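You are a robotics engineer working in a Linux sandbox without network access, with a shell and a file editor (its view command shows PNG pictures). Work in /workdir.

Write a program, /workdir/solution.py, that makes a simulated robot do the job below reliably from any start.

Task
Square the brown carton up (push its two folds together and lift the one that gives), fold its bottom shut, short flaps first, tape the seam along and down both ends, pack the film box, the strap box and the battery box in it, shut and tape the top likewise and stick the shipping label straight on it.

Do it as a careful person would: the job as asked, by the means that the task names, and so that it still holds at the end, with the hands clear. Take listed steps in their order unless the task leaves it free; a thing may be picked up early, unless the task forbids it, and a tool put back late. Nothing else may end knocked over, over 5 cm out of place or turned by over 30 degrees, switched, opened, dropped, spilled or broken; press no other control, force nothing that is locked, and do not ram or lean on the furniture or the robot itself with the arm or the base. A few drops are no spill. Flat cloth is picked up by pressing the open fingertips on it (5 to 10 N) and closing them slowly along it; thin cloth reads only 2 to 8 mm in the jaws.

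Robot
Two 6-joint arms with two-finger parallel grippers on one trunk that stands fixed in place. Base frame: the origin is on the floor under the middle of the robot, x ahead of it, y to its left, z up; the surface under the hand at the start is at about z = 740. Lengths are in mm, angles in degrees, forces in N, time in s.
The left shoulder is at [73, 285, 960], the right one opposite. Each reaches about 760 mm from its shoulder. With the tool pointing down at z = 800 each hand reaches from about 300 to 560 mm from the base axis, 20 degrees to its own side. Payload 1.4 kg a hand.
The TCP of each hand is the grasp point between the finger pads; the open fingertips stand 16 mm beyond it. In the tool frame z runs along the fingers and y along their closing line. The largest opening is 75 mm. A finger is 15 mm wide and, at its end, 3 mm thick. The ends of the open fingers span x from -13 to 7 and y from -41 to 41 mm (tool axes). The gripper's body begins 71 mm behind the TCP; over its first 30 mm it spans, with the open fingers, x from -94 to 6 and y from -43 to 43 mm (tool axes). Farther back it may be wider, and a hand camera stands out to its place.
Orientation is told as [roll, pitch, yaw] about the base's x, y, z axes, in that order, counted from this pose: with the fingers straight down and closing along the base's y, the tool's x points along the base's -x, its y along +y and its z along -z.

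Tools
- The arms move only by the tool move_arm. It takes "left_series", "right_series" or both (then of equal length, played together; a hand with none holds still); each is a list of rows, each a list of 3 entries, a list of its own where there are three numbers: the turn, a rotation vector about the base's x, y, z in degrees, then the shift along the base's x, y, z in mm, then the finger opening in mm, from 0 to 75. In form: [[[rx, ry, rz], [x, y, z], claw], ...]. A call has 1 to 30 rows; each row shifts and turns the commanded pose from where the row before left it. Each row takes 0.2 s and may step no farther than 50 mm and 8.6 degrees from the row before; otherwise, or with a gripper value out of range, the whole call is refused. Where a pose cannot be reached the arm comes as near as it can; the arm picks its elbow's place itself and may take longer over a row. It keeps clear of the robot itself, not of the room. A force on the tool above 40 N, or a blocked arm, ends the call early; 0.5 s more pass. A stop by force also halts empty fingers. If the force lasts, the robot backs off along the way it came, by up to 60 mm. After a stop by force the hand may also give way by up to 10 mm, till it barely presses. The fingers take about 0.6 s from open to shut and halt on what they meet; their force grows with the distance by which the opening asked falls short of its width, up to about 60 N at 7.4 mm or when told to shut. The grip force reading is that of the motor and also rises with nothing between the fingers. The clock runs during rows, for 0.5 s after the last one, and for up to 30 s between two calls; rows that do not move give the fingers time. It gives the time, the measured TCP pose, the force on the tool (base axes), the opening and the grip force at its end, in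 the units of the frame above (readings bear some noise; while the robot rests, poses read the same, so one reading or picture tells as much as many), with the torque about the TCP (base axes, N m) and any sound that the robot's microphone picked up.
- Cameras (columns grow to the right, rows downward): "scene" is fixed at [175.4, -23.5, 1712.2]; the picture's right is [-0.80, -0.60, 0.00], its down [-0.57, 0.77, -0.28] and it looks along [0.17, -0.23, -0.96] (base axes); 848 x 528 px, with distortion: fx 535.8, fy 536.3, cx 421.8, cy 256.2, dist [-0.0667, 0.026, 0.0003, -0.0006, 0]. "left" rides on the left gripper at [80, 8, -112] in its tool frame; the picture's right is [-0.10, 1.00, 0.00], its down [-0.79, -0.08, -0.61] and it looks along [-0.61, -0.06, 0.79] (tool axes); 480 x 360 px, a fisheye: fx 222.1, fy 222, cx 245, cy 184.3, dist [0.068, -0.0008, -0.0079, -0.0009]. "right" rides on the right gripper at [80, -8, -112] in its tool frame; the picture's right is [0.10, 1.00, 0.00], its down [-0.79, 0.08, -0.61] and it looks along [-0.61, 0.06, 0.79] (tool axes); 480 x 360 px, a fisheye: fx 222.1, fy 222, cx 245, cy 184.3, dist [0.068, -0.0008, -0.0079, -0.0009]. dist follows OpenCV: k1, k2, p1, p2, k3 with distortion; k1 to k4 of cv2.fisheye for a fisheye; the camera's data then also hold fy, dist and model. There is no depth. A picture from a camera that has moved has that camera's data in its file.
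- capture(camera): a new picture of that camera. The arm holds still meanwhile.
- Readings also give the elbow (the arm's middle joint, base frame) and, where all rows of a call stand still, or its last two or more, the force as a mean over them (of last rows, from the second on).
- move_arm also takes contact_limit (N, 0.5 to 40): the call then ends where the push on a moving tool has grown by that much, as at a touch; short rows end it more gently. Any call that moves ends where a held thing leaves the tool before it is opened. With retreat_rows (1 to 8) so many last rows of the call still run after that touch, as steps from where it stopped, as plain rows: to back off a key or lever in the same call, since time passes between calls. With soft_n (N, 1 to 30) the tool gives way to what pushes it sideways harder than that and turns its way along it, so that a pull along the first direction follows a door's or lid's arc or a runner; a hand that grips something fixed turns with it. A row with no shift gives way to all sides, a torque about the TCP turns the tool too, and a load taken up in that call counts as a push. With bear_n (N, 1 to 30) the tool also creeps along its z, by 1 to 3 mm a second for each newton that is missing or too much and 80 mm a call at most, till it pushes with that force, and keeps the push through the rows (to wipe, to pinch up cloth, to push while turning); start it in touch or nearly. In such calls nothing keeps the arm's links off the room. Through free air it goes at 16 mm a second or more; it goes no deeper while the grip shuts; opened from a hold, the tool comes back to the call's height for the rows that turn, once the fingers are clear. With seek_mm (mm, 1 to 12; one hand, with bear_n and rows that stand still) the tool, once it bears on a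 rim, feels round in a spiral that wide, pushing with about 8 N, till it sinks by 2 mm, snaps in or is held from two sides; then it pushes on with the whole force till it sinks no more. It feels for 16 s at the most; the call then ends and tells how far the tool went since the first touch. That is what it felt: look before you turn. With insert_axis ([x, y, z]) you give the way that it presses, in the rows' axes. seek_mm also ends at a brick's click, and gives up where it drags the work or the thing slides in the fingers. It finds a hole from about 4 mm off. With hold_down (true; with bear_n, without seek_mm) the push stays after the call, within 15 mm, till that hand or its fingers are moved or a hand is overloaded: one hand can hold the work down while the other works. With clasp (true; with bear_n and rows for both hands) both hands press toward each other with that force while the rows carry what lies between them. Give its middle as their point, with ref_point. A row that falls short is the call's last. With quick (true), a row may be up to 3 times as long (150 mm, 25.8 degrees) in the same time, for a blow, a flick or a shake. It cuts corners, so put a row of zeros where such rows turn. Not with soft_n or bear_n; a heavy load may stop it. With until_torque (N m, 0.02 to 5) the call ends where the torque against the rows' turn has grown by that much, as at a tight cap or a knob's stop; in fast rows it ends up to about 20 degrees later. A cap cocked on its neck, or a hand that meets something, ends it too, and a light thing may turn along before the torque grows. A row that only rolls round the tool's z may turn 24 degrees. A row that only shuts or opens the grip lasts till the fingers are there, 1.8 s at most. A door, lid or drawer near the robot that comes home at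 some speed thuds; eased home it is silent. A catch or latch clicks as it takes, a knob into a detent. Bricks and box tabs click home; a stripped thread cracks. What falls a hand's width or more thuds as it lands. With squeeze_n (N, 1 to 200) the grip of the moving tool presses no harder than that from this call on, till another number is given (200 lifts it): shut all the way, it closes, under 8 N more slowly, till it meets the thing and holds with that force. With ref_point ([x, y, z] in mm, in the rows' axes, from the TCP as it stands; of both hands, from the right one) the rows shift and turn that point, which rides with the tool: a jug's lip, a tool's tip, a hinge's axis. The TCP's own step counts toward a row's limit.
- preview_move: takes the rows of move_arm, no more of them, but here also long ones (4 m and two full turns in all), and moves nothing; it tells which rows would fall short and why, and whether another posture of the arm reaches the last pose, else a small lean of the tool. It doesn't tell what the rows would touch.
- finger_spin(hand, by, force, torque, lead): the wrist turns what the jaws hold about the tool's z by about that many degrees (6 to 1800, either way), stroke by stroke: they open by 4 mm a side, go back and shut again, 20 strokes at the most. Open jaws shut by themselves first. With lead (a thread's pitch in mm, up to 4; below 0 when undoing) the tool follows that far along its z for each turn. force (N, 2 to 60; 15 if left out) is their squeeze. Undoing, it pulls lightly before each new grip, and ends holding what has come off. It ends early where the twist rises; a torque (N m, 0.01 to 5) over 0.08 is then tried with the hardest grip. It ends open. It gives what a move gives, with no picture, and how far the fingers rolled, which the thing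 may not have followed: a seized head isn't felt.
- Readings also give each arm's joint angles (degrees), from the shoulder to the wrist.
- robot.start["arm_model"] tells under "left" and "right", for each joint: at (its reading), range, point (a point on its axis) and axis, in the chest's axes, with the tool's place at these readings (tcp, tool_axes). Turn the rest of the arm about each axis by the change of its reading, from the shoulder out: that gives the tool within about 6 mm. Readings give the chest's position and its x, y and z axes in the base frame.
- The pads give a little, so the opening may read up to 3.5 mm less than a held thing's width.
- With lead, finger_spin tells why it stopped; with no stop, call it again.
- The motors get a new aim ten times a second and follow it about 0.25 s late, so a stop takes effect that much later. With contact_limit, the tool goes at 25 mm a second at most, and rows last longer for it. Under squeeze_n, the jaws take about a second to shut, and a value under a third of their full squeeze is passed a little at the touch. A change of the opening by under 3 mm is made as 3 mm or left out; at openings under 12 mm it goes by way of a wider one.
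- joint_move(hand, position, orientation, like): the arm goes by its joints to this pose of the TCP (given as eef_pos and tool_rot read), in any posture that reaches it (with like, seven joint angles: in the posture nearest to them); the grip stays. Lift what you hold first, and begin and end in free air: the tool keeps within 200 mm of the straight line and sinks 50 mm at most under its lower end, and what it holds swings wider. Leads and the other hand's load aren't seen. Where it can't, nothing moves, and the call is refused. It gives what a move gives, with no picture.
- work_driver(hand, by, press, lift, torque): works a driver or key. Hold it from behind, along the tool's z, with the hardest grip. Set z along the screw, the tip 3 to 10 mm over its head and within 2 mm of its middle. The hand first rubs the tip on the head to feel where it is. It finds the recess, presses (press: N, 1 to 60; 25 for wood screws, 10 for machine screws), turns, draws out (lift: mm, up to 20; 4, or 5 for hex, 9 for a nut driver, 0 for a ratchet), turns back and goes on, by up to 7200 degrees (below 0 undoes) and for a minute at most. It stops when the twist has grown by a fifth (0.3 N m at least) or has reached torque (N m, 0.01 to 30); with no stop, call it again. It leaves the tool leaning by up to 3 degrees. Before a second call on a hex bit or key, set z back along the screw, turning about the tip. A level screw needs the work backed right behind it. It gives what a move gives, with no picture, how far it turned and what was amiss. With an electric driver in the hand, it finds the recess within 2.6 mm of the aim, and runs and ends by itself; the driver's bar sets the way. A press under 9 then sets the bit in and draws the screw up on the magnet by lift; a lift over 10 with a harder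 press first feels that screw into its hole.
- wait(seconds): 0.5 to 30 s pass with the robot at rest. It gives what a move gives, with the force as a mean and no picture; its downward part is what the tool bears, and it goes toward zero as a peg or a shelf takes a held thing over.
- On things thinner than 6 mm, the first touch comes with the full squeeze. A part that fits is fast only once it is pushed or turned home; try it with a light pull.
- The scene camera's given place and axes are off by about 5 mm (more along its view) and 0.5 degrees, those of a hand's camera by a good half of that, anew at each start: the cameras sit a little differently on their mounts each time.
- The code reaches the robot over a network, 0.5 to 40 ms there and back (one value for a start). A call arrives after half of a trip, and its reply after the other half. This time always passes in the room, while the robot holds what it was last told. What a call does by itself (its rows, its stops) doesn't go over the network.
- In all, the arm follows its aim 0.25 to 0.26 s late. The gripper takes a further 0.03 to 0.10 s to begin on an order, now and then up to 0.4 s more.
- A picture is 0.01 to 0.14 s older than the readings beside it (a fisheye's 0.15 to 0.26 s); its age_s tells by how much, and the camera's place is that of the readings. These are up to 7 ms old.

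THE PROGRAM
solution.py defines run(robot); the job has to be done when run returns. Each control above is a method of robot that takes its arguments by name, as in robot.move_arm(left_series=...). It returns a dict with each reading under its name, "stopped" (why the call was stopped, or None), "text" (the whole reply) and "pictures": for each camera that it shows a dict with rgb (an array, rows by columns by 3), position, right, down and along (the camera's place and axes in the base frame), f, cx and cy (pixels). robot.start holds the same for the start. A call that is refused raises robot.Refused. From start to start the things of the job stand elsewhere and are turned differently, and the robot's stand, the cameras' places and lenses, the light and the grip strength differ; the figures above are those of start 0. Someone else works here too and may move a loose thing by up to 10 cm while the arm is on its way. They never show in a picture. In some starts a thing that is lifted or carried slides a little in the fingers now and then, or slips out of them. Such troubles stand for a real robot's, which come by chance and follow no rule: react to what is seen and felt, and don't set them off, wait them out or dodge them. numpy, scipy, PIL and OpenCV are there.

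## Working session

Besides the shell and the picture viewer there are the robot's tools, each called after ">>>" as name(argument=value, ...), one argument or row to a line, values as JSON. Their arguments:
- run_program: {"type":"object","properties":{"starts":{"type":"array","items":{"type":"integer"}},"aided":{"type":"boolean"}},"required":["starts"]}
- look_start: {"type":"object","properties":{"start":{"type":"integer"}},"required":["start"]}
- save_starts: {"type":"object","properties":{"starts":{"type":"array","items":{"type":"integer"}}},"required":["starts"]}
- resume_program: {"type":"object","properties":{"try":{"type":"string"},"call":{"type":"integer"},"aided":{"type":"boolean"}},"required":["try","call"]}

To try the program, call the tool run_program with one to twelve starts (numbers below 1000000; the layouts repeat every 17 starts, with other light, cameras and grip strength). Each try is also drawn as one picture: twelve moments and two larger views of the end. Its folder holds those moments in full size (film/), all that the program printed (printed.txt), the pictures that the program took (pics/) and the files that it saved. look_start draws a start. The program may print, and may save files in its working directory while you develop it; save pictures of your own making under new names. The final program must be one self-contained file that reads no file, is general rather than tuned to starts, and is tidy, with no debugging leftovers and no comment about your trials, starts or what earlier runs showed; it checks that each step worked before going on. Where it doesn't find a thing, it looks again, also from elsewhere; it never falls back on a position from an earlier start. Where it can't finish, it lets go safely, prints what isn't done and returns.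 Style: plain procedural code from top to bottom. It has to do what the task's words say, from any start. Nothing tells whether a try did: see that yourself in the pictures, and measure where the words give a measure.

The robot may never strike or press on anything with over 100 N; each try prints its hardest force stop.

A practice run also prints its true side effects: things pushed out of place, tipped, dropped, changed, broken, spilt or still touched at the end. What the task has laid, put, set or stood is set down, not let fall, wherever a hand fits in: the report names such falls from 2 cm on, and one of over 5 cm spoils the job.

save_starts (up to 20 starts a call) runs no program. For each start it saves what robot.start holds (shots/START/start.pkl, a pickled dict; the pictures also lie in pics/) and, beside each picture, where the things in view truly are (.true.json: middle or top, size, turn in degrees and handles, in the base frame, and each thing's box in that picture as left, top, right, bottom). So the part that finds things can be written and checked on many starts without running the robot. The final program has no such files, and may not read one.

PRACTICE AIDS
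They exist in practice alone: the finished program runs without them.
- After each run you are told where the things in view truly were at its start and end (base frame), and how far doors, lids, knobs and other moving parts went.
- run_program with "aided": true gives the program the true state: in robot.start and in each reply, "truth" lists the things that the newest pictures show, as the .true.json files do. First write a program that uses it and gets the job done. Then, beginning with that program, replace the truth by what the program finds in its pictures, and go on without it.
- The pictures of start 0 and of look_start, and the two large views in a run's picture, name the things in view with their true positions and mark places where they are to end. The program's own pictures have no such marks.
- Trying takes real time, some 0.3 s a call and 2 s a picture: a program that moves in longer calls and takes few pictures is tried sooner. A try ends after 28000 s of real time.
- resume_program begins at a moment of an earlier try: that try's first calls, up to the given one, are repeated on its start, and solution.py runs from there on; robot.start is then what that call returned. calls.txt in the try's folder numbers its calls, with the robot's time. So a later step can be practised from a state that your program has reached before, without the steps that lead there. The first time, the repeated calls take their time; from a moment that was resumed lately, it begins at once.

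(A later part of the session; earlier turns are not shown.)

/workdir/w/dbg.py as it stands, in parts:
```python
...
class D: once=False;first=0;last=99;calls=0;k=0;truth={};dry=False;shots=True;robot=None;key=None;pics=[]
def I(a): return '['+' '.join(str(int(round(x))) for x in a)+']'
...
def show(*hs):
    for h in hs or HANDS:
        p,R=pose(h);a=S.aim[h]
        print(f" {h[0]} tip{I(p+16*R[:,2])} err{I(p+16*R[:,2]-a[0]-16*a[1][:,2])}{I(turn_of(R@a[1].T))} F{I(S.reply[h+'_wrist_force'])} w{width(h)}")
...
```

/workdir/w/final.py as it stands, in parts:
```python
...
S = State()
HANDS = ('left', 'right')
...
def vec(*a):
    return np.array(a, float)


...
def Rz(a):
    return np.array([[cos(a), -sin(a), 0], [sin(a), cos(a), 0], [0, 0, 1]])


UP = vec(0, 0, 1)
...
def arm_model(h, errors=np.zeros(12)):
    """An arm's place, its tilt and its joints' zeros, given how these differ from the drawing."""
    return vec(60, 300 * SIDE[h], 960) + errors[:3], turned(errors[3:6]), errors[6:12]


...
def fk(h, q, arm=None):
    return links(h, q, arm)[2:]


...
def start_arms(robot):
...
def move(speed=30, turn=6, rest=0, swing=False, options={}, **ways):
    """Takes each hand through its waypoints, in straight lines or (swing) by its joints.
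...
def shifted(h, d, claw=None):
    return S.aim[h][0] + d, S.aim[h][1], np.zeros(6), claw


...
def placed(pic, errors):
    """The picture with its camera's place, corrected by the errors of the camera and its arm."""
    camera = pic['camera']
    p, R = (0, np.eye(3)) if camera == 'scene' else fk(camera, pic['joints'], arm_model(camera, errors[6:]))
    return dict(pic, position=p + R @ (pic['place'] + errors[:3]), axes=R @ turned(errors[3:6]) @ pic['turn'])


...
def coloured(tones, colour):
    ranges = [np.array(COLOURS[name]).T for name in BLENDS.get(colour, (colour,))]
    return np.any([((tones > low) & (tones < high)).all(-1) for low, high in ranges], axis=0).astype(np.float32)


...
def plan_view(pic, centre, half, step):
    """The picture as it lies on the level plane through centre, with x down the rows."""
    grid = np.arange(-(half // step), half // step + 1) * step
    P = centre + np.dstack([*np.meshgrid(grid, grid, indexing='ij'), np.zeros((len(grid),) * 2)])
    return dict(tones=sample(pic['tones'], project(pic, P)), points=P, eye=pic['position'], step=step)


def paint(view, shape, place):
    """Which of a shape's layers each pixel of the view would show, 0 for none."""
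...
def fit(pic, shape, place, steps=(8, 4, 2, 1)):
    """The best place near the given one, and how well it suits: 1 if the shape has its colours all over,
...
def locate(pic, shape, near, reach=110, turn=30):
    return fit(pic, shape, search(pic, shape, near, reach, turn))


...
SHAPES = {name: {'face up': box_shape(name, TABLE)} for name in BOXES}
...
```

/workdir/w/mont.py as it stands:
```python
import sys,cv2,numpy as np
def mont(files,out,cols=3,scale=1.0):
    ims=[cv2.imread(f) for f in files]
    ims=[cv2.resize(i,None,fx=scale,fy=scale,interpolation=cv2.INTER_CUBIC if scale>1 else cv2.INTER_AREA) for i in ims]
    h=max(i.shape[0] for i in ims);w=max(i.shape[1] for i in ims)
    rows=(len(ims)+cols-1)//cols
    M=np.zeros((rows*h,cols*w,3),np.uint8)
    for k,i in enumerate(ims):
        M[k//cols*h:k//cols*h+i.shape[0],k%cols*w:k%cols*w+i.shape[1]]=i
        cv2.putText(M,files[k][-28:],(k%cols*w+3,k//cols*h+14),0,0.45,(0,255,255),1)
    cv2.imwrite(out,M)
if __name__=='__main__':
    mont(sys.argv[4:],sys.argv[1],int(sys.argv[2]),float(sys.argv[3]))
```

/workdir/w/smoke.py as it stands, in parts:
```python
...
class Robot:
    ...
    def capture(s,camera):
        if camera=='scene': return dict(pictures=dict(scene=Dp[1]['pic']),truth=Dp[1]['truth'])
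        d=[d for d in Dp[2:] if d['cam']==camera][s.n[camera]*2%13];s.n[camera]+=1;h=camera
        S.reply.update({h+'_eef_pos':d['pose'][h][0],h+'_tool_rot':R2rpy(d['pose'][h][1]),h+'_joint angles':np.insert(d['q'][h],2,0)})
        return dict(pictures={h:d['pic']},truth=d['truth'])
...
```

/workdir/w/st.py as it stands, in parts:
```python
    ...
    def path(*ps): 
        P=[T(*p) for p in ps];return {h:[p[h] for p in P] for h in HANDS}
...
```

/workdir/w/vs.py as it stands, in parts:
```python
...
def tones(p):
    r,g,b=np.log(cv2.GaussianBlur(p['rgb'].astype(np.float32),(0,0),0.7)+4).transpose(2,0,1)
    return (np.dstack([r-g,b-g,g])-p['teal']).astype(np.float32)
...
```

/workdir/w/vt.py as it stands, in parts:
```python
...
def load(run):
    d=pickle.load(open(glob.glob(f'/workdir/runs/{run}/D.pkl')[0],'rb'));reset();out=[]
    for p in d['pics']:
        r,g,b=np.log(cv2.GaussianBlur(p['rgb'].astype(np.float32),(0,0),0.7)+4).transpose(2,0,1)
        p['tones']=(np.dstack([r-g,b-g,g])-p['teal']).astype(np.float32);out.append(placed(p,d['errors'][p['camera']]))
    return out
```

View /workdir/w/a.png

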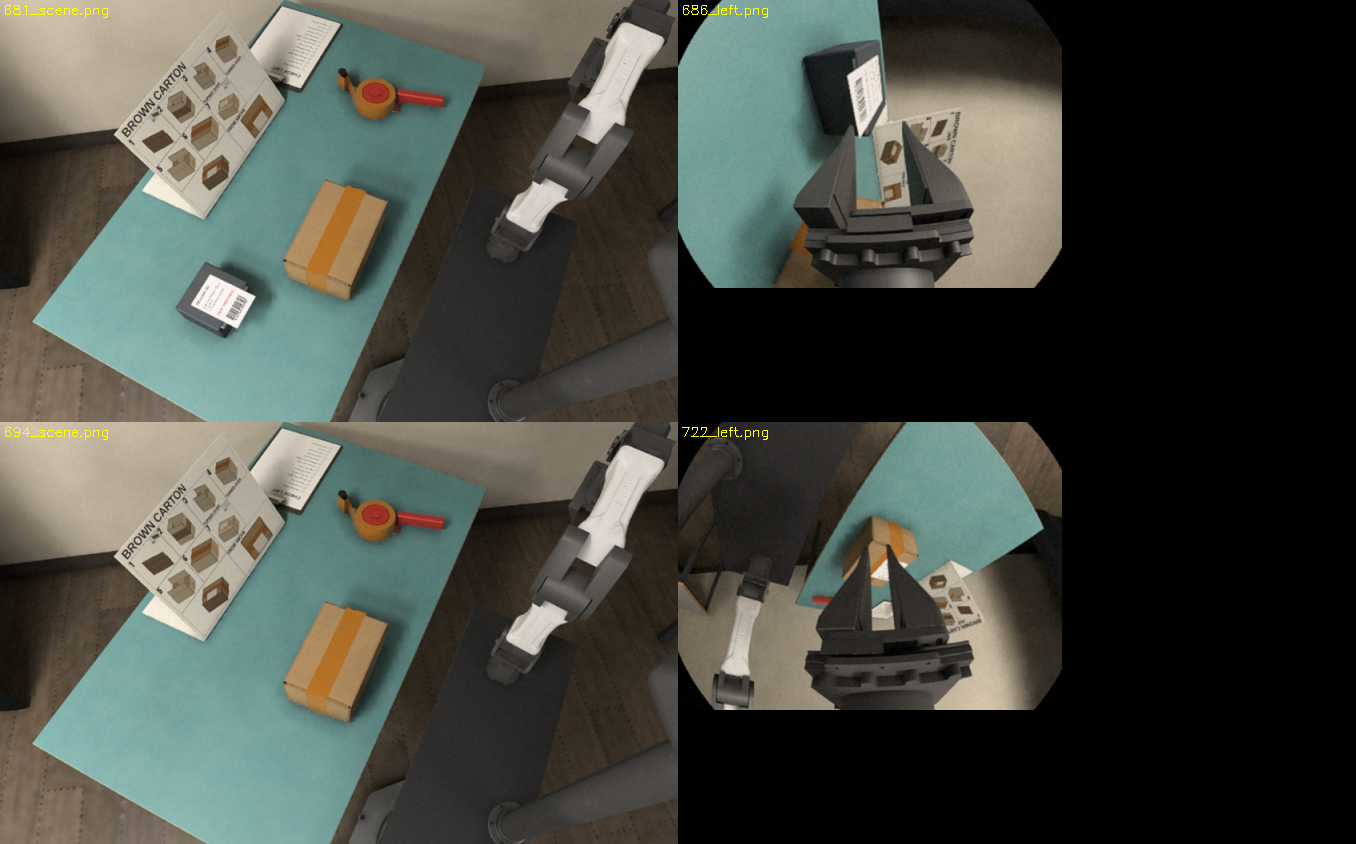

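View /workdir/runs/109_start211/film.png

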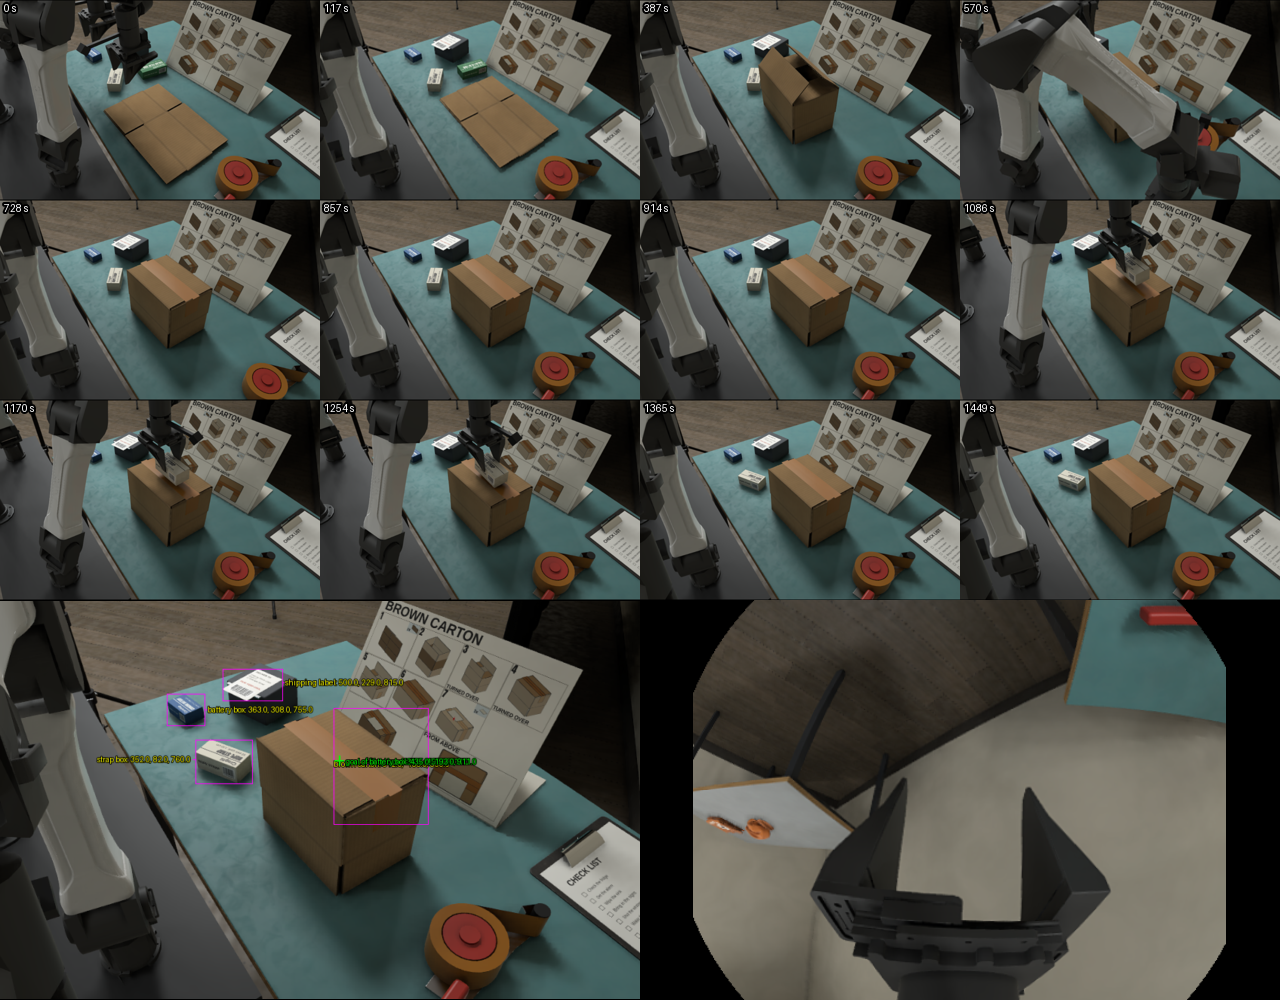

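View /workdir/runs/109_start209/film.png

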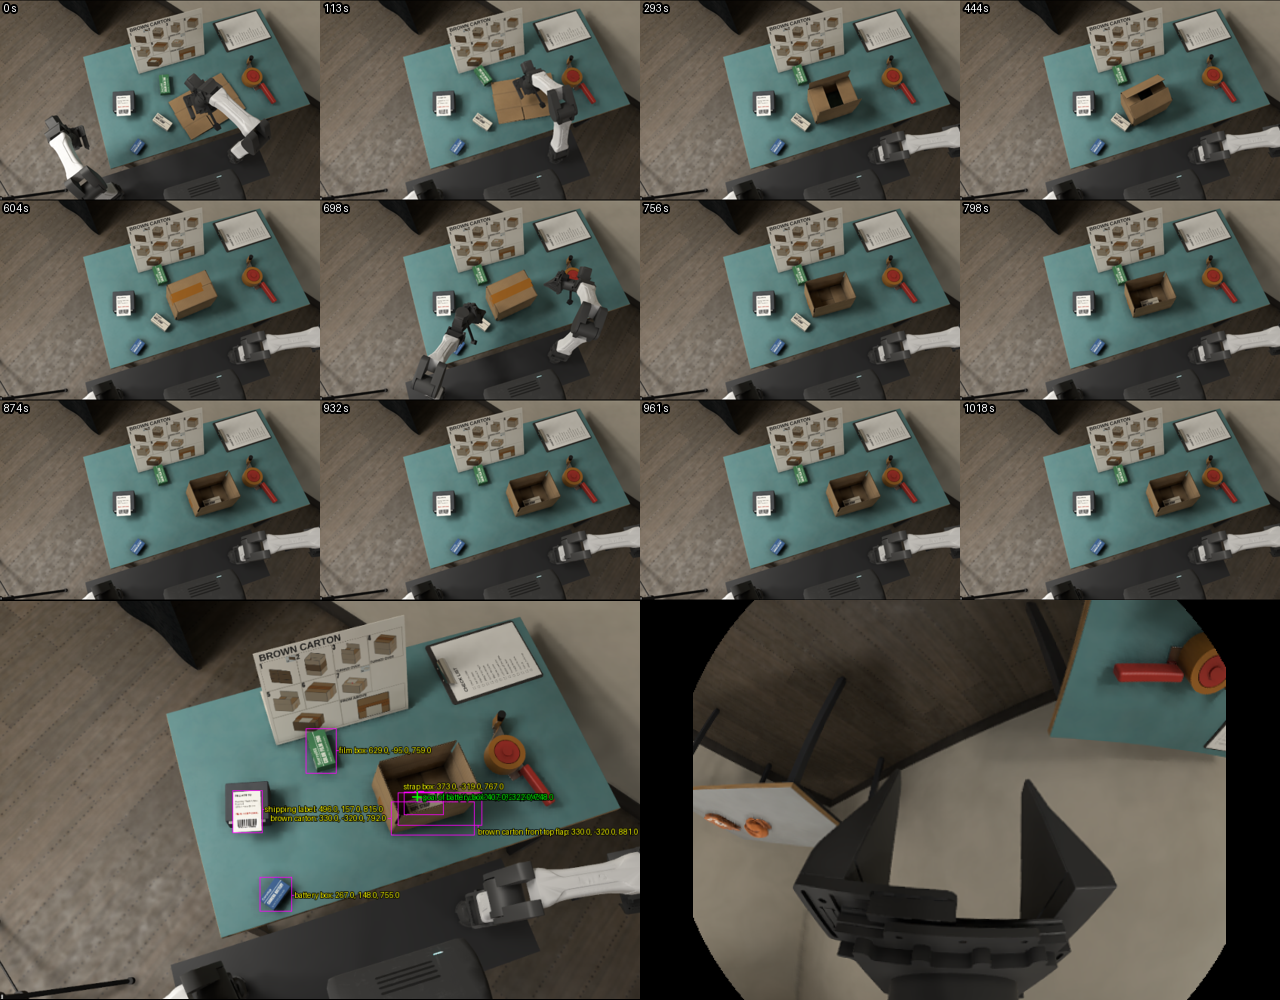

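```bash
cd /workdir/w; cat dbg.py
```

```text
"""development hooks: logging against the truth, pictures, saved states for resuming"""
from see import *
import pickle,os,sys,time
np.set_printoptions(precision=1,suppress=True,linewidth=200)
ST='/workdir/w/st3/';os.makedirs(ST,exist_ok=True)
class D: once=False;first=0;last=99;calls=0;k=0;truth={};dry=False;shots=True;robot=None;key=None;pics=[]
def I(a): return '['+' '.join(str(int(round(x))) for x in a)+']'
class Counted:
    def __init__(s,r): s.r=r;s.start=r.start;s.Refused=r.Refused
    def __getattr__(s,n):
        def call(**k):
            D.calls+=1;r=getattr(s.r,n)(**k)
            if n=='capture' and 'truth' in r: D.truth={t['name']:t for t in r['truth']}
            return r
        return call
def begin(job,robot,last=99,shots=True,once=False):
    D.once=once
    sys.stdout=open('log.txt','w',buffering=1)
    D.first,D.last,D.calls,D.k,D.state,D.shots,D.pics=0,last,0,0,None,shots,[];S.keep=lambda p:D.pics.append({k:v for k,v in p.items() if k!='tones'}|dict(truth=D.truth,call=D.calls,teal=S.teal[p['camera']]))
    r=robot.start
    if r['time']>0:
        key=np.array([r['time'],r['left_eef_pos'][0],r['right_eef_pos'][1]])
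        d,_,f=min((np.abs((np.array([float(x) for x in f[:-4].split('_')])-key)*[2,1,1]).max(),-os.path.getmtime(ST+f),f) for f in os.listdir(ST))
        assert d<3,('no state',d)
        D.first,D.calls,D.state=pickle.load(open(ST+f,'rb'))
    try: job.run(Counted(robot))
    finally:
        if not D.dry: pickle.dump(dict(pics=D.pics,errors=S.errors),open('D.pkl','wb'))
        print('END t',S.reply['time'],'calls',D.calls)
def skip(n):
    if n<D.first or n>D.last+1: return True
    if n==D.first and D.state:
        S.__dict__.update(D.state);S.lies={k:'face up' for k in SHAPES}|S.lies
    r=S.reply
    if not D.dry: pickle.dump((n,D.calls,{k:v for k,v in S.__dict__.items() if k not in('robot','reply','keep')}),open(ST+'%s_%s_%s.pkl'%(r['time'],r['left_eef_pos'][0],r['right_eef_pos'][1]),'wb'))
    print('== step',n,'call',D.calls,'t',r['time']);return n>D.last
def show(*hs):
    for h in hs or HANDS:
        p,R=pose(h);a=S.aim[h]
        print(f" {h[0]} tip{I(p+16*R[:,2])} err{I(p+16*R[:,2]-a[0]-16*a[1][:,2])}{I(turn_of(R@a[1].T))} F{I(S.reply[h+'_wrist_force'])} w{width(h)}")
def crop(pic,c,r,name,im=None):
    u,v=project(pic,c);k=int(r*pic['f']/np.linalg.norm(c-pic['position']))
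    im=cv2.getRectSubPix(np.ascontiguousarray(pic['rgb'][:,:,::-1]) if im is None else im,(2*k,2*k),(float(u),float(v)))
    D.k+=1;cv2.imwrite(f's{D.k:02d}_{name}.png',cv2.resize(im,(400,400),interpolation=cv2.INTER_CUBIC))
def ang():
    s=''
    for n,t in sorted(D.truth.items()):
        if 'now' in t and abs(t['now'])>1: s+=' '+''.join(w[:2] for w in n.split()[2:])+f"={t['now']:.0f}"
    t=D.truth.get('brown carton');return s+(f" {I(t['centre'])} {t['yaw']} {t['tilt']}" if t else '')
def shot(name,r=250,cam='scene',c=None):
    if D.dry or not D.shots: return
    pic=take(cam);print('   ',name,ang())
    if cam=='scene': crop(pic,vec(*S.carton[:2],850) if c is None else c,r,name)
    else: D.k+=1;cv2.imwrite(f's{D.k:02d}_{name}.png',cv2.resize(pic['rgb'][:,:,::-1],(400,300),interpolation=cv2.INTER_AREA))
def overlay(pic,shape,place,im=None,col=(0,255,255)):
    im=pic['rgb'][:,:,::-1].copy() if im is None else im
    for c,solids in shape:
        for s in solids: cv2.polylines(im,[cv2.convexHull((project(pic,frame_of(place)(s))*16).astype(np.int32))],True,col,1,cv2.LINE_AA,4)
    return im
def versus(name,place,quality,pic,key=None,shapes=None):
    if place is None: print('  see',name,'nothing');return
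    t=D.truth.get({'label':'shipping label','tape gun':'red tape gun'}.get(name,name))
    if name=='carton':
        tr=ang()
        if D.shots and key!=0: crop(pic,vec(*place[:2],850),250,'see',overlay(pic,shapes[key],place))
    else: tr=f"true {I(t.get('centre',t.get('top')))} {t['yaw']}" if t else ''
    print(f"  see {name} {pic['camera']} {I(place)} q{quality:.2f} {key if key is not None else ''}",tr)

def pivot(stage):
    if D.dry or not D.shots: return
    take('scene');t=D.truth.get('brown carton');w=D.truth.get('brown carton back wall');o=''
    if t and w:
        a,b=vec(*t['centre']),vec(*w['centre']);u=unit(b-a);v=np.cross(u,Rz(stage[1])[:,1]);v=-v
        o=f"theta {atan(u[2],-u[0]):.0f} mid {I((a+b)/2)} grip "+' '.join(I([(fingertips(h)-(a+b)/2)@k for k in (u,v)]) for h in HANDS)
    print('  P',I(stage[0]),stage[2],o,'Fy',I([S.reply[h+'_wrist_force'][1] for h in HANDS]))

def rel(tag):
    if D.dry or not D.shots: return
    pic=take('scene');t=D.truth.get('red tape gun');p,R=pose('right')
    print(' ',tag,'w',width('right'),'gf',S.reply['right_grasp_force'],I(p),t and (I(t['centre']),t['yaw'],t.get('tilt')),'F',I(S.reply['right_wrist_force']),S.heard[-2:])
    crop(pic,p-vec(0,0,80),250,tag)
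```

```bash
cd /workdir/w; grep -h -A6 "^label" ../runs/106_start10[0-7]/log.txt | grep "^label\|^ l " | head -30; cat > t50.py <<'EOF'
from job import *
def run(robot):
    start_arms(robot);S.claw['left']=0
    def look(tag):
        for cam in ('scene','left'):
            r=robot.capture(camera=cam);cv2.imwrite(f'z{D.k:02d}_{cam}.png',r['pictures'][cam]['rgb'][:,:,::-1])
            if cam=='scene': print(tag,[(t['name'],t.get('centre'),t.get('yaw'),t.get('tilt')) for t in r['truth'] if 'label' in t['name']])
        D.k+=1;show('left');print(S.reply['left_grasp_force'],S.heard)
    look('grip')
    for d in ((-19,0,5),(-19,0,5),(-40,0,35),(0,0,95)):
        move(speed=8,left=shifted('left',vec(*d)));look(d)
EOF
cat > ../solution.py <<'EOF'
import sys; sys.path.insert(0,'/workdir/w')
from t50 import run
EOF
```

```text
label (-90, 15) 12
 l tip[615 185 818] err[0 1 3][0 0 -1] F[-5 1 4] w40.0
 l tip[539 174 961] err[2 3 6][-1 -1 0] F[1 2 -4] w0.3
label (90, 15) 12
 l tip[503 189 817] err[2 -3 2][0 0 0] F[-5 2 4] w40.0
 l tip[438 149 955] err[2 -1 0][0 0 0] F[1 0 -3] w0.3
label (-90, 22) 11
 l tip[444 102 817] err[3 -1 2][0 -1 1] F[-2 3 4] w40.0
 l tip[373 132 968] err[2 -4 13][-1 -3 0] F[-1 -3 -4] w0.1
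label (90, 15) 12
label (90, 15) 12
 l tip[678 30 818] err[0 -1 3][0 0 0] F[-8 4 4] w40.0
 l tip[603 45 951] err[2 4 -4][-1 0 0] F[0 1 -4] w0.2
label (90, 15) 12
 l tip[511 52 815] err[2 1 0][0 0 -1] F[-4 2 5] w40.0
 l tip[434 52 955] err[3 1 0][-1 0 0] F[1 2 -4] w0.4
label (90, 15) 12
 l tip[624 186 819] err[1 4 4][0 0 1] F[-5 2 4] w40.0
 l tip[562 230 961] err[2 1 6][0 -1 0] F[0 -1 -4] w0.2
label (90, 15) 9
 l tip[463 289 816] err[2 2 1][0 0 0] F[-2 -1 4] w39.9
 l tip[389 268 962] err[3 2 7][-2 -2 0] F[-1 0 -4] w0.3
label (-90, 30) 9
 l tip[449 165 818] err[3 2 3][0 0 0] F[-4 1 3] w40.1
 l tip[373 179 966] err[4 1 11][-1 -2 0] F[-1 -1 -3] w0.0
```

>>> resume_program(
  try="109_start206",
  call=655,
  aided=true,
)

```text
start 206: the program ran to its end; ended at 1496 s after 14 calls; force stops 0; side effects: order label feed is still touched; order label is still touched; picture: runs/110_start206/film.png
truly, at the start (base frame, mm): brown carton middle [450.0, -255.0, 742.0], turned -90.0 degrees; film box middle [575.0, -94.0, 759.0], turned 159.0 degrees; brown carton inside top [405.0, -255.0, 818.0], turned -90.0 degrees; strap box middle [371.0, -16.0, 760.0], turned -1.0 degrees; battery box middle [455.0, 103.0, 755.0], turned -18.0 degrees; shipping label middle [555.0, 50.0, 815.0], turned -90.0 degrees; brown carton left bottom flap middle [365.0, -220.0, 748.0], turned to 0.0 degrees (shut 90.0, open 0.0); brown carton front bottom flap middle [361.0, -255.0, 742.0], turned to 0.0 degrees (shut 90.0, open 0.0); brown carton left wall middle [450.0, -220.0, 748.0], turned to 2.0 degrees (shut 90.0, open 0.0); brown carton back bottom flap middle [361.0, -405.0, 751.0], turned to 0.0 degrees (shut 90.0, open 0.0); brown carton left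 top flap middle [535.0, -220.0, 748.0], turned to 0.0 degrees (shut 90.0, open 0.0); brown carton back wall middle [450.0, -405.0, 751.0], turned to 178.0 degrees (shut 90.0, open 0.0); brown carton front top flap middle [539.0, -255.0, 742.0], turned to 0.0 degrees (shut 90.0, open 0.0); brown carton back top flap middle [539.0, -405.0, 751.0], turned to 0.0 degrees (shut 90.0, open 0.0); label feeder middle [581.0, 50.0, 777.0], turned -90.0 degrees
truly, at the end (base frame, mm): brown carton middle [480.0, -188.0, 792.0], turned -88.0 degrees; shipping label middle [466.0, 60.0, 848.0], turned -97.0 degrees; label feeder middle [472.0, 61.0, 802.0], turned -97.0 degrees; brown carton left wall middle [399.0, -81.0, 792.0], turned to 88.8 degrees (shut 90.0, open 0.0); brown carton left top flap middle [401.0, -119.0, 839.0], turned to 89.9 degrees (shut 90.0, open 0.0); brown carton front top flap middle [442.0, -190.0, 843.0], turned to 90.2 degrees (shut 90.0, open 0.0); brown carton back top flap middle [365.0, -196.0, 843.0], turned to 90.1 degrees (shut 90.0, open 0.0); brown carton back wall middle [327.0, -197.0, 792.0], turned to 91.2 degrees (shut 90.0, open 0.0); brown carton right top flap middle [406.0, -267.0, 839.0], turned to 89.9 degrees (shut 90.0, open 0.0); brown carton right wall middle [408.0, -305.0, 792.0], turned to 88.8 degrees (shut 90.0, open 0.0)
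truly, parts that move: brown carton left bottom flap turns from 90 (shut) to 0 (open) degrees: 0 at the start, 0 to 156.1 on the way, 89.7 at the end; brown carton front bottom flap turns from 90 (shut) to 0 (open) degrees: 0 at the start, 0 to 90.4 on the way, 90 at the end; brown carton left wall turns from 90 (shut) to 0 (open) degrees: 2 at the start, 2 to 135 on the way, 88.8 at the end; brown carton back bottom flap turns from 90 (shut) to 0 (open) degrees: 0 at the start, -10.9 to 90.3 on the way, 90 at the end; brown carton left top flap turns from 90 (shut) to 0 (open) degrees: 0 at the start, 0 to 134.4 on the way, 89.9 at the end; brown carton back wall turns from 90 (shut) to 0 (open) degrees: 178 at the start, 45 to 178 on the way, 91.2 at the end; brown carton front top flap turns from 90 (shut) to 0 (open) degrees: 0 at the start, -0.4 to 90.3 on the way, 90.2 at the end; brown carton back top flap turns from 90 (shut) to 0 (open) degrees: 0 at the start, -0.9 to 90.3 on the way, 90.1 at the end
grip [('shipping label', [555.0, 50.0, 817.0], -90.0, 0), ('label feeder', [581.0, 50.0, 777.0], -90.0, 0)]
 l tip[510 39 825] err[0 0 0][0 0 0] F[-4 2 3] w4.8
56.2 []
(-19, 0, 5) [('shipping label', [552.0, 51.0, 817.0], -91.0, 0), ('label feeder', [578.0, 50.0, 777.0], -91.0, 0)]
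 l tip[504 36 827] err[13 -2 -4][-1 -1 -1] F[14 -6 -8] w4.4
55.7 []
(-19, 0, 5) [('shipping label', [539.0, 53.0, 817.0], -93.0, 0), ('label feeder', [565.0, 52.0, 778.0], -93.0, 0)]
 l tip[489 38 827] err[17 -1 -8][-1 0 -2] F[14 -2 -8] w4.8
56.4 []
(-40, 0, 35) [('shipping label', [484.0, 56.0, 818.0], -94.0, 0), ('label feeder', [510.0, 55.0, 777.0], -94.0, 0)]
 l tip[435 42 828] err[3 3 -42][1 5 -2] F[10 -3 -16] w5.5
55.8 []
(0, 0, 95) [('shipping label', [466.0, 60.0, 848.0], -97.0, 26), ('label feeder', [473.0, 61.0, 802.0], -97.0, 26)]
 l tip[422 46 876] err[-10 7 -89][5 12 -4] F[5 -1 -22] w3.0
56.0 []
```

```bash
cd /workdir/runs/110_start206; python3 - <<'EOF'
import cv2,numpy as np
a=cv2.imread('z00_left.png')[60:260,130:350];b=cv2.imread('z04_left.png')[60:260,130:350];c=cv2.imread('../109_start206/pics/686_left.png')[20:220,110:330];d=cv2.imread('../109_start206/pics/681_scene.png')[320:430,210:331]
ims=[cv2.resize(i,(550,500),interpolation=cv2.INTER_CUBIC) for i in (a,b,c,d)]
im=np.vstack([np.hstack(ims[:2]),np.hstack(ims[2:])]);im=(255*(im/255.)**0.7).astype(np.uint8)
cv2.imwrite('/workdir/w/a.png',im)
EOF
grep -h -A3 "^label" ../106_start1*/log.txt | grep "see label\|w40" | cut -c1-100; python3 -c "
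import json,glob
for t in json.load(open(sorted(glob.glob('/workdir/shots/2/pics/*scene.true.json'))[0])):
    if 'label' in str(t.get('name')): print(t)"
```

```text
  see label left [648 133 -64] q-0.08  true [651 192 815] -80.0
  see label scene [656 192 10] q0.83  true [651 192 815] -80.0
 l tip[615 185 818] err[0 1 3][0 0 -1] F[-5 1 4] w40.0
  see label left [536 215 33] q0.80  true [540 213 815] -56.0
 l tip[503 189 817] err[2 -3 2][0 0 0] F[-5 2 4] w40.0
  see label left [479 85 -25] q0.74  true [493 83 815] -116.0
 l tip[444 102 817] err[3 -1 2][0 -1 1] F[-2 3 4] w40.0
  see label left [724 23 -8] q0.84  true [705 29 815] -98.0
  see label scene [706 35 -9] q0.86  true [705 29 815] -98.0
  see label left [720 25 -8] q0.84  true [705 29 815] -98.0
 l tip[678 30 818] err[0 -1 3][0 0 0] F[-8 4 4] w40.0
  see label left [551 51 0] q0.73  true [555 50 815] -90.0
 l tip[511 52 815] err[2 1 0][0 0 -1] F[-4 2 5] w40.0
  see label left [657 157 -37] q0.76  true [653 169 815] -125.0
 l tip[624 186 819] err[1 4 4][0 0 1] F[-5 2 4] w40.0
  see label left [501 299 16] q0.81  true [504 303 815] -73.0
  see label left [487 155 -11] q0.69  true [496 157 815] -104.0
 l tip[449 165 818] err[3 2 3][0 0 0] F[-4 1 3] w40.1
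  see label left [500 232 17] q0.86  true [500 229 815] -72.0
 l tip[464 218 814] err[4 -1 -1][1 0 0] F[-4 0 4] w40.2
  see label left [519 215 -12] q0.67  true [530 216 815] -103.0
 l tip[480 228 812] err[3 5 -3][0 0 1] F[-2 3 3] w40.0Traceback (most recent call last):
  File "<string>", line 4, in <module>
    if 'label' in str(t.get('name')): print(t)
                      ^^^^^
AttributeError: 'str' object has no attribute 'get'
```

View /workdir/w/a.png

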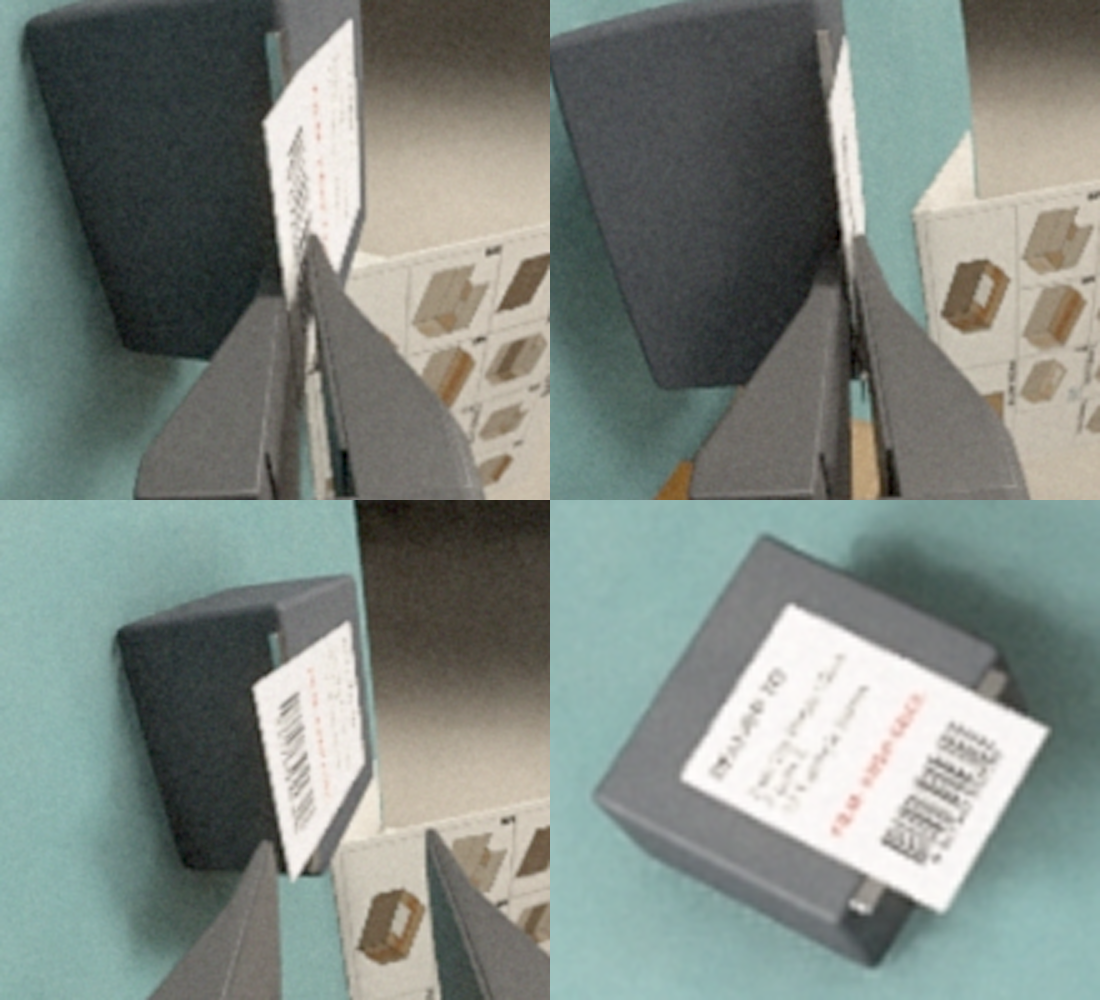

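```bash
cd /workdir/w; cat > t51.py <<'EOF'
import pickle,glob,sys
from job import *
from vs import tones
def raisedshape(shape,dz): return [(c,[s+dz*UP for s in so]) for c,so in shape]
for f in sorted(glob.glob('/workdir/runs/106_start*/D.pkl')+glob.glob('/workdir/runs/10[345]_start*/D.pkl')):
    Dd=pickle.load(open(f,'rb'));S.errors=Dd['errors'];S.arm={h:arm_model(h,S.errors[h][6:]) for h in HANDS}
    for p in Dd['pics']:
        if p['camera']!='left' or p['call']<550 or 'shipping label' not in p['truth']: continue
        P,R=fk('left',p['joints'])
        if not(P[2]<900 and R[2,2]>-0.7): continue
        t=p['truth']['shipping label'];T=vec(*t['centre'][:2],t['yaw']+90)
        if t['centre'][2]>820: continue
        pic=placed(dict(p,tones=tones(p)),S.errors['left']);sh=SHAPES['label']['face up']
        pl,q=locate(pic,sh,T,120,36)
        def err(pl): return I(np.r_[((pl-T)@Rz(T[2]))[:2],pl[2]-T[2]])
        res=[]
        for dz in range(-15,16,3):
            ray=vec(*pl[:2],815)-pic['position'];st=vec(*(pl[:2]+ray[:2]/ray[2]*dz),pl[2])
            s2=raisedshape(sh,dz);a,b=fit(pic,s2,st,(4,2,1))
            view=plan_view(pic,vec(*a[:2],815+dz),110,1);w=coloured(view['tones'],'white');m=paint(view,s2[1:],a)>0
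            m2=cv2.dilate(np.uint8(m),np.ones((25,25)))>0
            res.append((round(b,2),dz,err(a)))
        print(f[14:26],err(pl),round(q,2),'|',max(res),[r[0] for r in res])
EOF
python3 t51.py
```

```text
106_start100 [176 100 17] -0.14 | (np.float64(-0.1), -12, '[281 170 20]') [np.float64(-0.1), np.float64(-0.1), np.float64(-0.11), np.float64(-0.11), np.float64(-0.11), np.float64(-0.12), np.float64(-0.12), np.float64(-0.12), np.float64(-0.12), np.float64(-0.14), np.float64(-0.16)]
106_start101 [0 5 -3] 0.65 | (np.float64(0.71), -6, '[17 -2 0]') [np.float64(0.68), np.float64(0.69), np.float64(0.7), np.float64(0.71), np.float64(0.7), np.float64(0.65), np.float64(0.6), np.float64(0.55), np.float64(0.48), np.float64(0.4), np.float64(0.32)]
106_start102 [-10 -5 0] 0.76 | (np.float64(0.79), -3, '[-3 -2 0]') [np.float64(0.72), np.float64(0.75), np.float64(0.77), np.float64(0.79), np.float64(0.79), np.float64(0.76), np.float64(0.7), np.float64(0.64), np.float64(0.57), np.float64(0.49), np.float64(0.43)]
106_start103 [19 -1 -1] 0.76 | (np.float64(0.76), 0, '[19 -1 -1]') [np.float64(0.71), np.float64(0.7), np.float64(0.73), np.float64(0.73), np.float64(0.76), np.float64(0.76), np.float64(0.73), np.float64(0.71), np.float64(0.66), np.float64(0.6), np.float64(0.53)]
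106_start103 [16 -2 -1] 0.75 | (np.float64(0.76), -3, '[25 -5 1]') [np.float64(0.7), np.float64(0.71), np.float64(0.73), np.float64(0.76), np.float64(0.76), np.float64(0.75), np.float64(0.73), np.float64(0.69), np.float64(0.64), np.float64(0.57), np.float64(0.5)]
106_start104 [-4 1 0] 0.74 | (np.float64(0.76), -3, '[7 -2 1]') [np.float64(0.69), np.float64(0.71), np.float64(0.73), np.float64(0.75), np.float64(0.76), np.float64(0.74), np.float64(0.72), np.float64(0.66), np.float64(0.58), np.float64(0.49), np.float64(0.4)]
106_start105 [7 -8 -2] 0.55 | (np.float64(0.6), -6, '[29 -15 1]') [np.float64(0.58), np.float64(0.6), np.float64(0.6), np.float64(0.6), np.float64(0.58), np.float64(0.55), np.float64(0.52), np.float64(0.46), np.float64(0.4), np.float64(0.32), np.float64(0.26)]
106_start106 [-4 -3 -1] 0.64 | (np.float64(0.69), -6, '[13 -9 2]') [np.float64(0.68), np.float64(0.68), np.float64(0.69), np.float64(0.69), np.float64(0.68), np.float64(0.64), np.float64(0.59), np.float64(0.52), np.float64(0.43), np.float64(0.34), np.float64(0.26)]
106_start107 [-8 -3 1] 0.76 | (np.float64(0.88), -9, '[16 4 0]') [np.float64(0.85), np.float64(0.87), np.float64(0.88), np.float64(0.87), np.float64(0.82), np.float64(0.76), np.float64(0.69), np.float64(0.6), np.float64(0.5), np.float64(0.4), np.float64(0.32)]
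106_start109 [1 3 -1] 0.76 | (np.float64(0.77), -3, '[9 0 1]') [np.float64(0.74), np.float64(0.76), np.float64(0.76), np.float64(0.77), np.float64(0.77), np.float64(0.76), np.float64(0.71), np.float64(0.64), np.float64(0.55), np.float64(0.45), np.float64(0.34)]
106_start110 [-12 -4 1] 0.54 | (np.float64(0.64), -9, '[16 3 -1]') [np.float64(0.6), np.float64(0.62), np.float64(0.64), np.float64(0.63), np.float64(0.6), np.float64(0.54), np.float64(0.48), np.float64(0.4), np.float64(0.31), np.float64(0.23), np.float64(0.17)]
```

```bash
cd /workdir/runs/109_start209/pics; ls *.png | tail -42 | tr '\n' ' '; f=($(ls *left.png *right.png | sort | tail -8)); python3 ../../../w/mont.py /workdir/w/a.png 4 0.7 ${f[@]}
```

```text
320_right.png 325_right.png 328_right.png 332_scene.png 335_right.png 354_scene.png 355_scene.png 356_scene.png 360_scene.png 370_scene.png 371_scene.png 372_scene.png 373_scene.png 377_scene.png 387_scene.png 388_scene.png 389_scene.png 390_scene.png 391_scene.png 395_right.png 402_scene.png 410_scene.png 411_scene.png 415_scene.png 425_scene.png 426_scene.png 431_right.png 442_scene.png 443_scene.png 448_right.png 453_scene.png 454_scene.png 459_right.png 464_scene.png 465_scene.png 470_right.png 475_scene.png 476_scene.png 481_right.png 486_scene.png 487_scene.png 492_right.png 
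```

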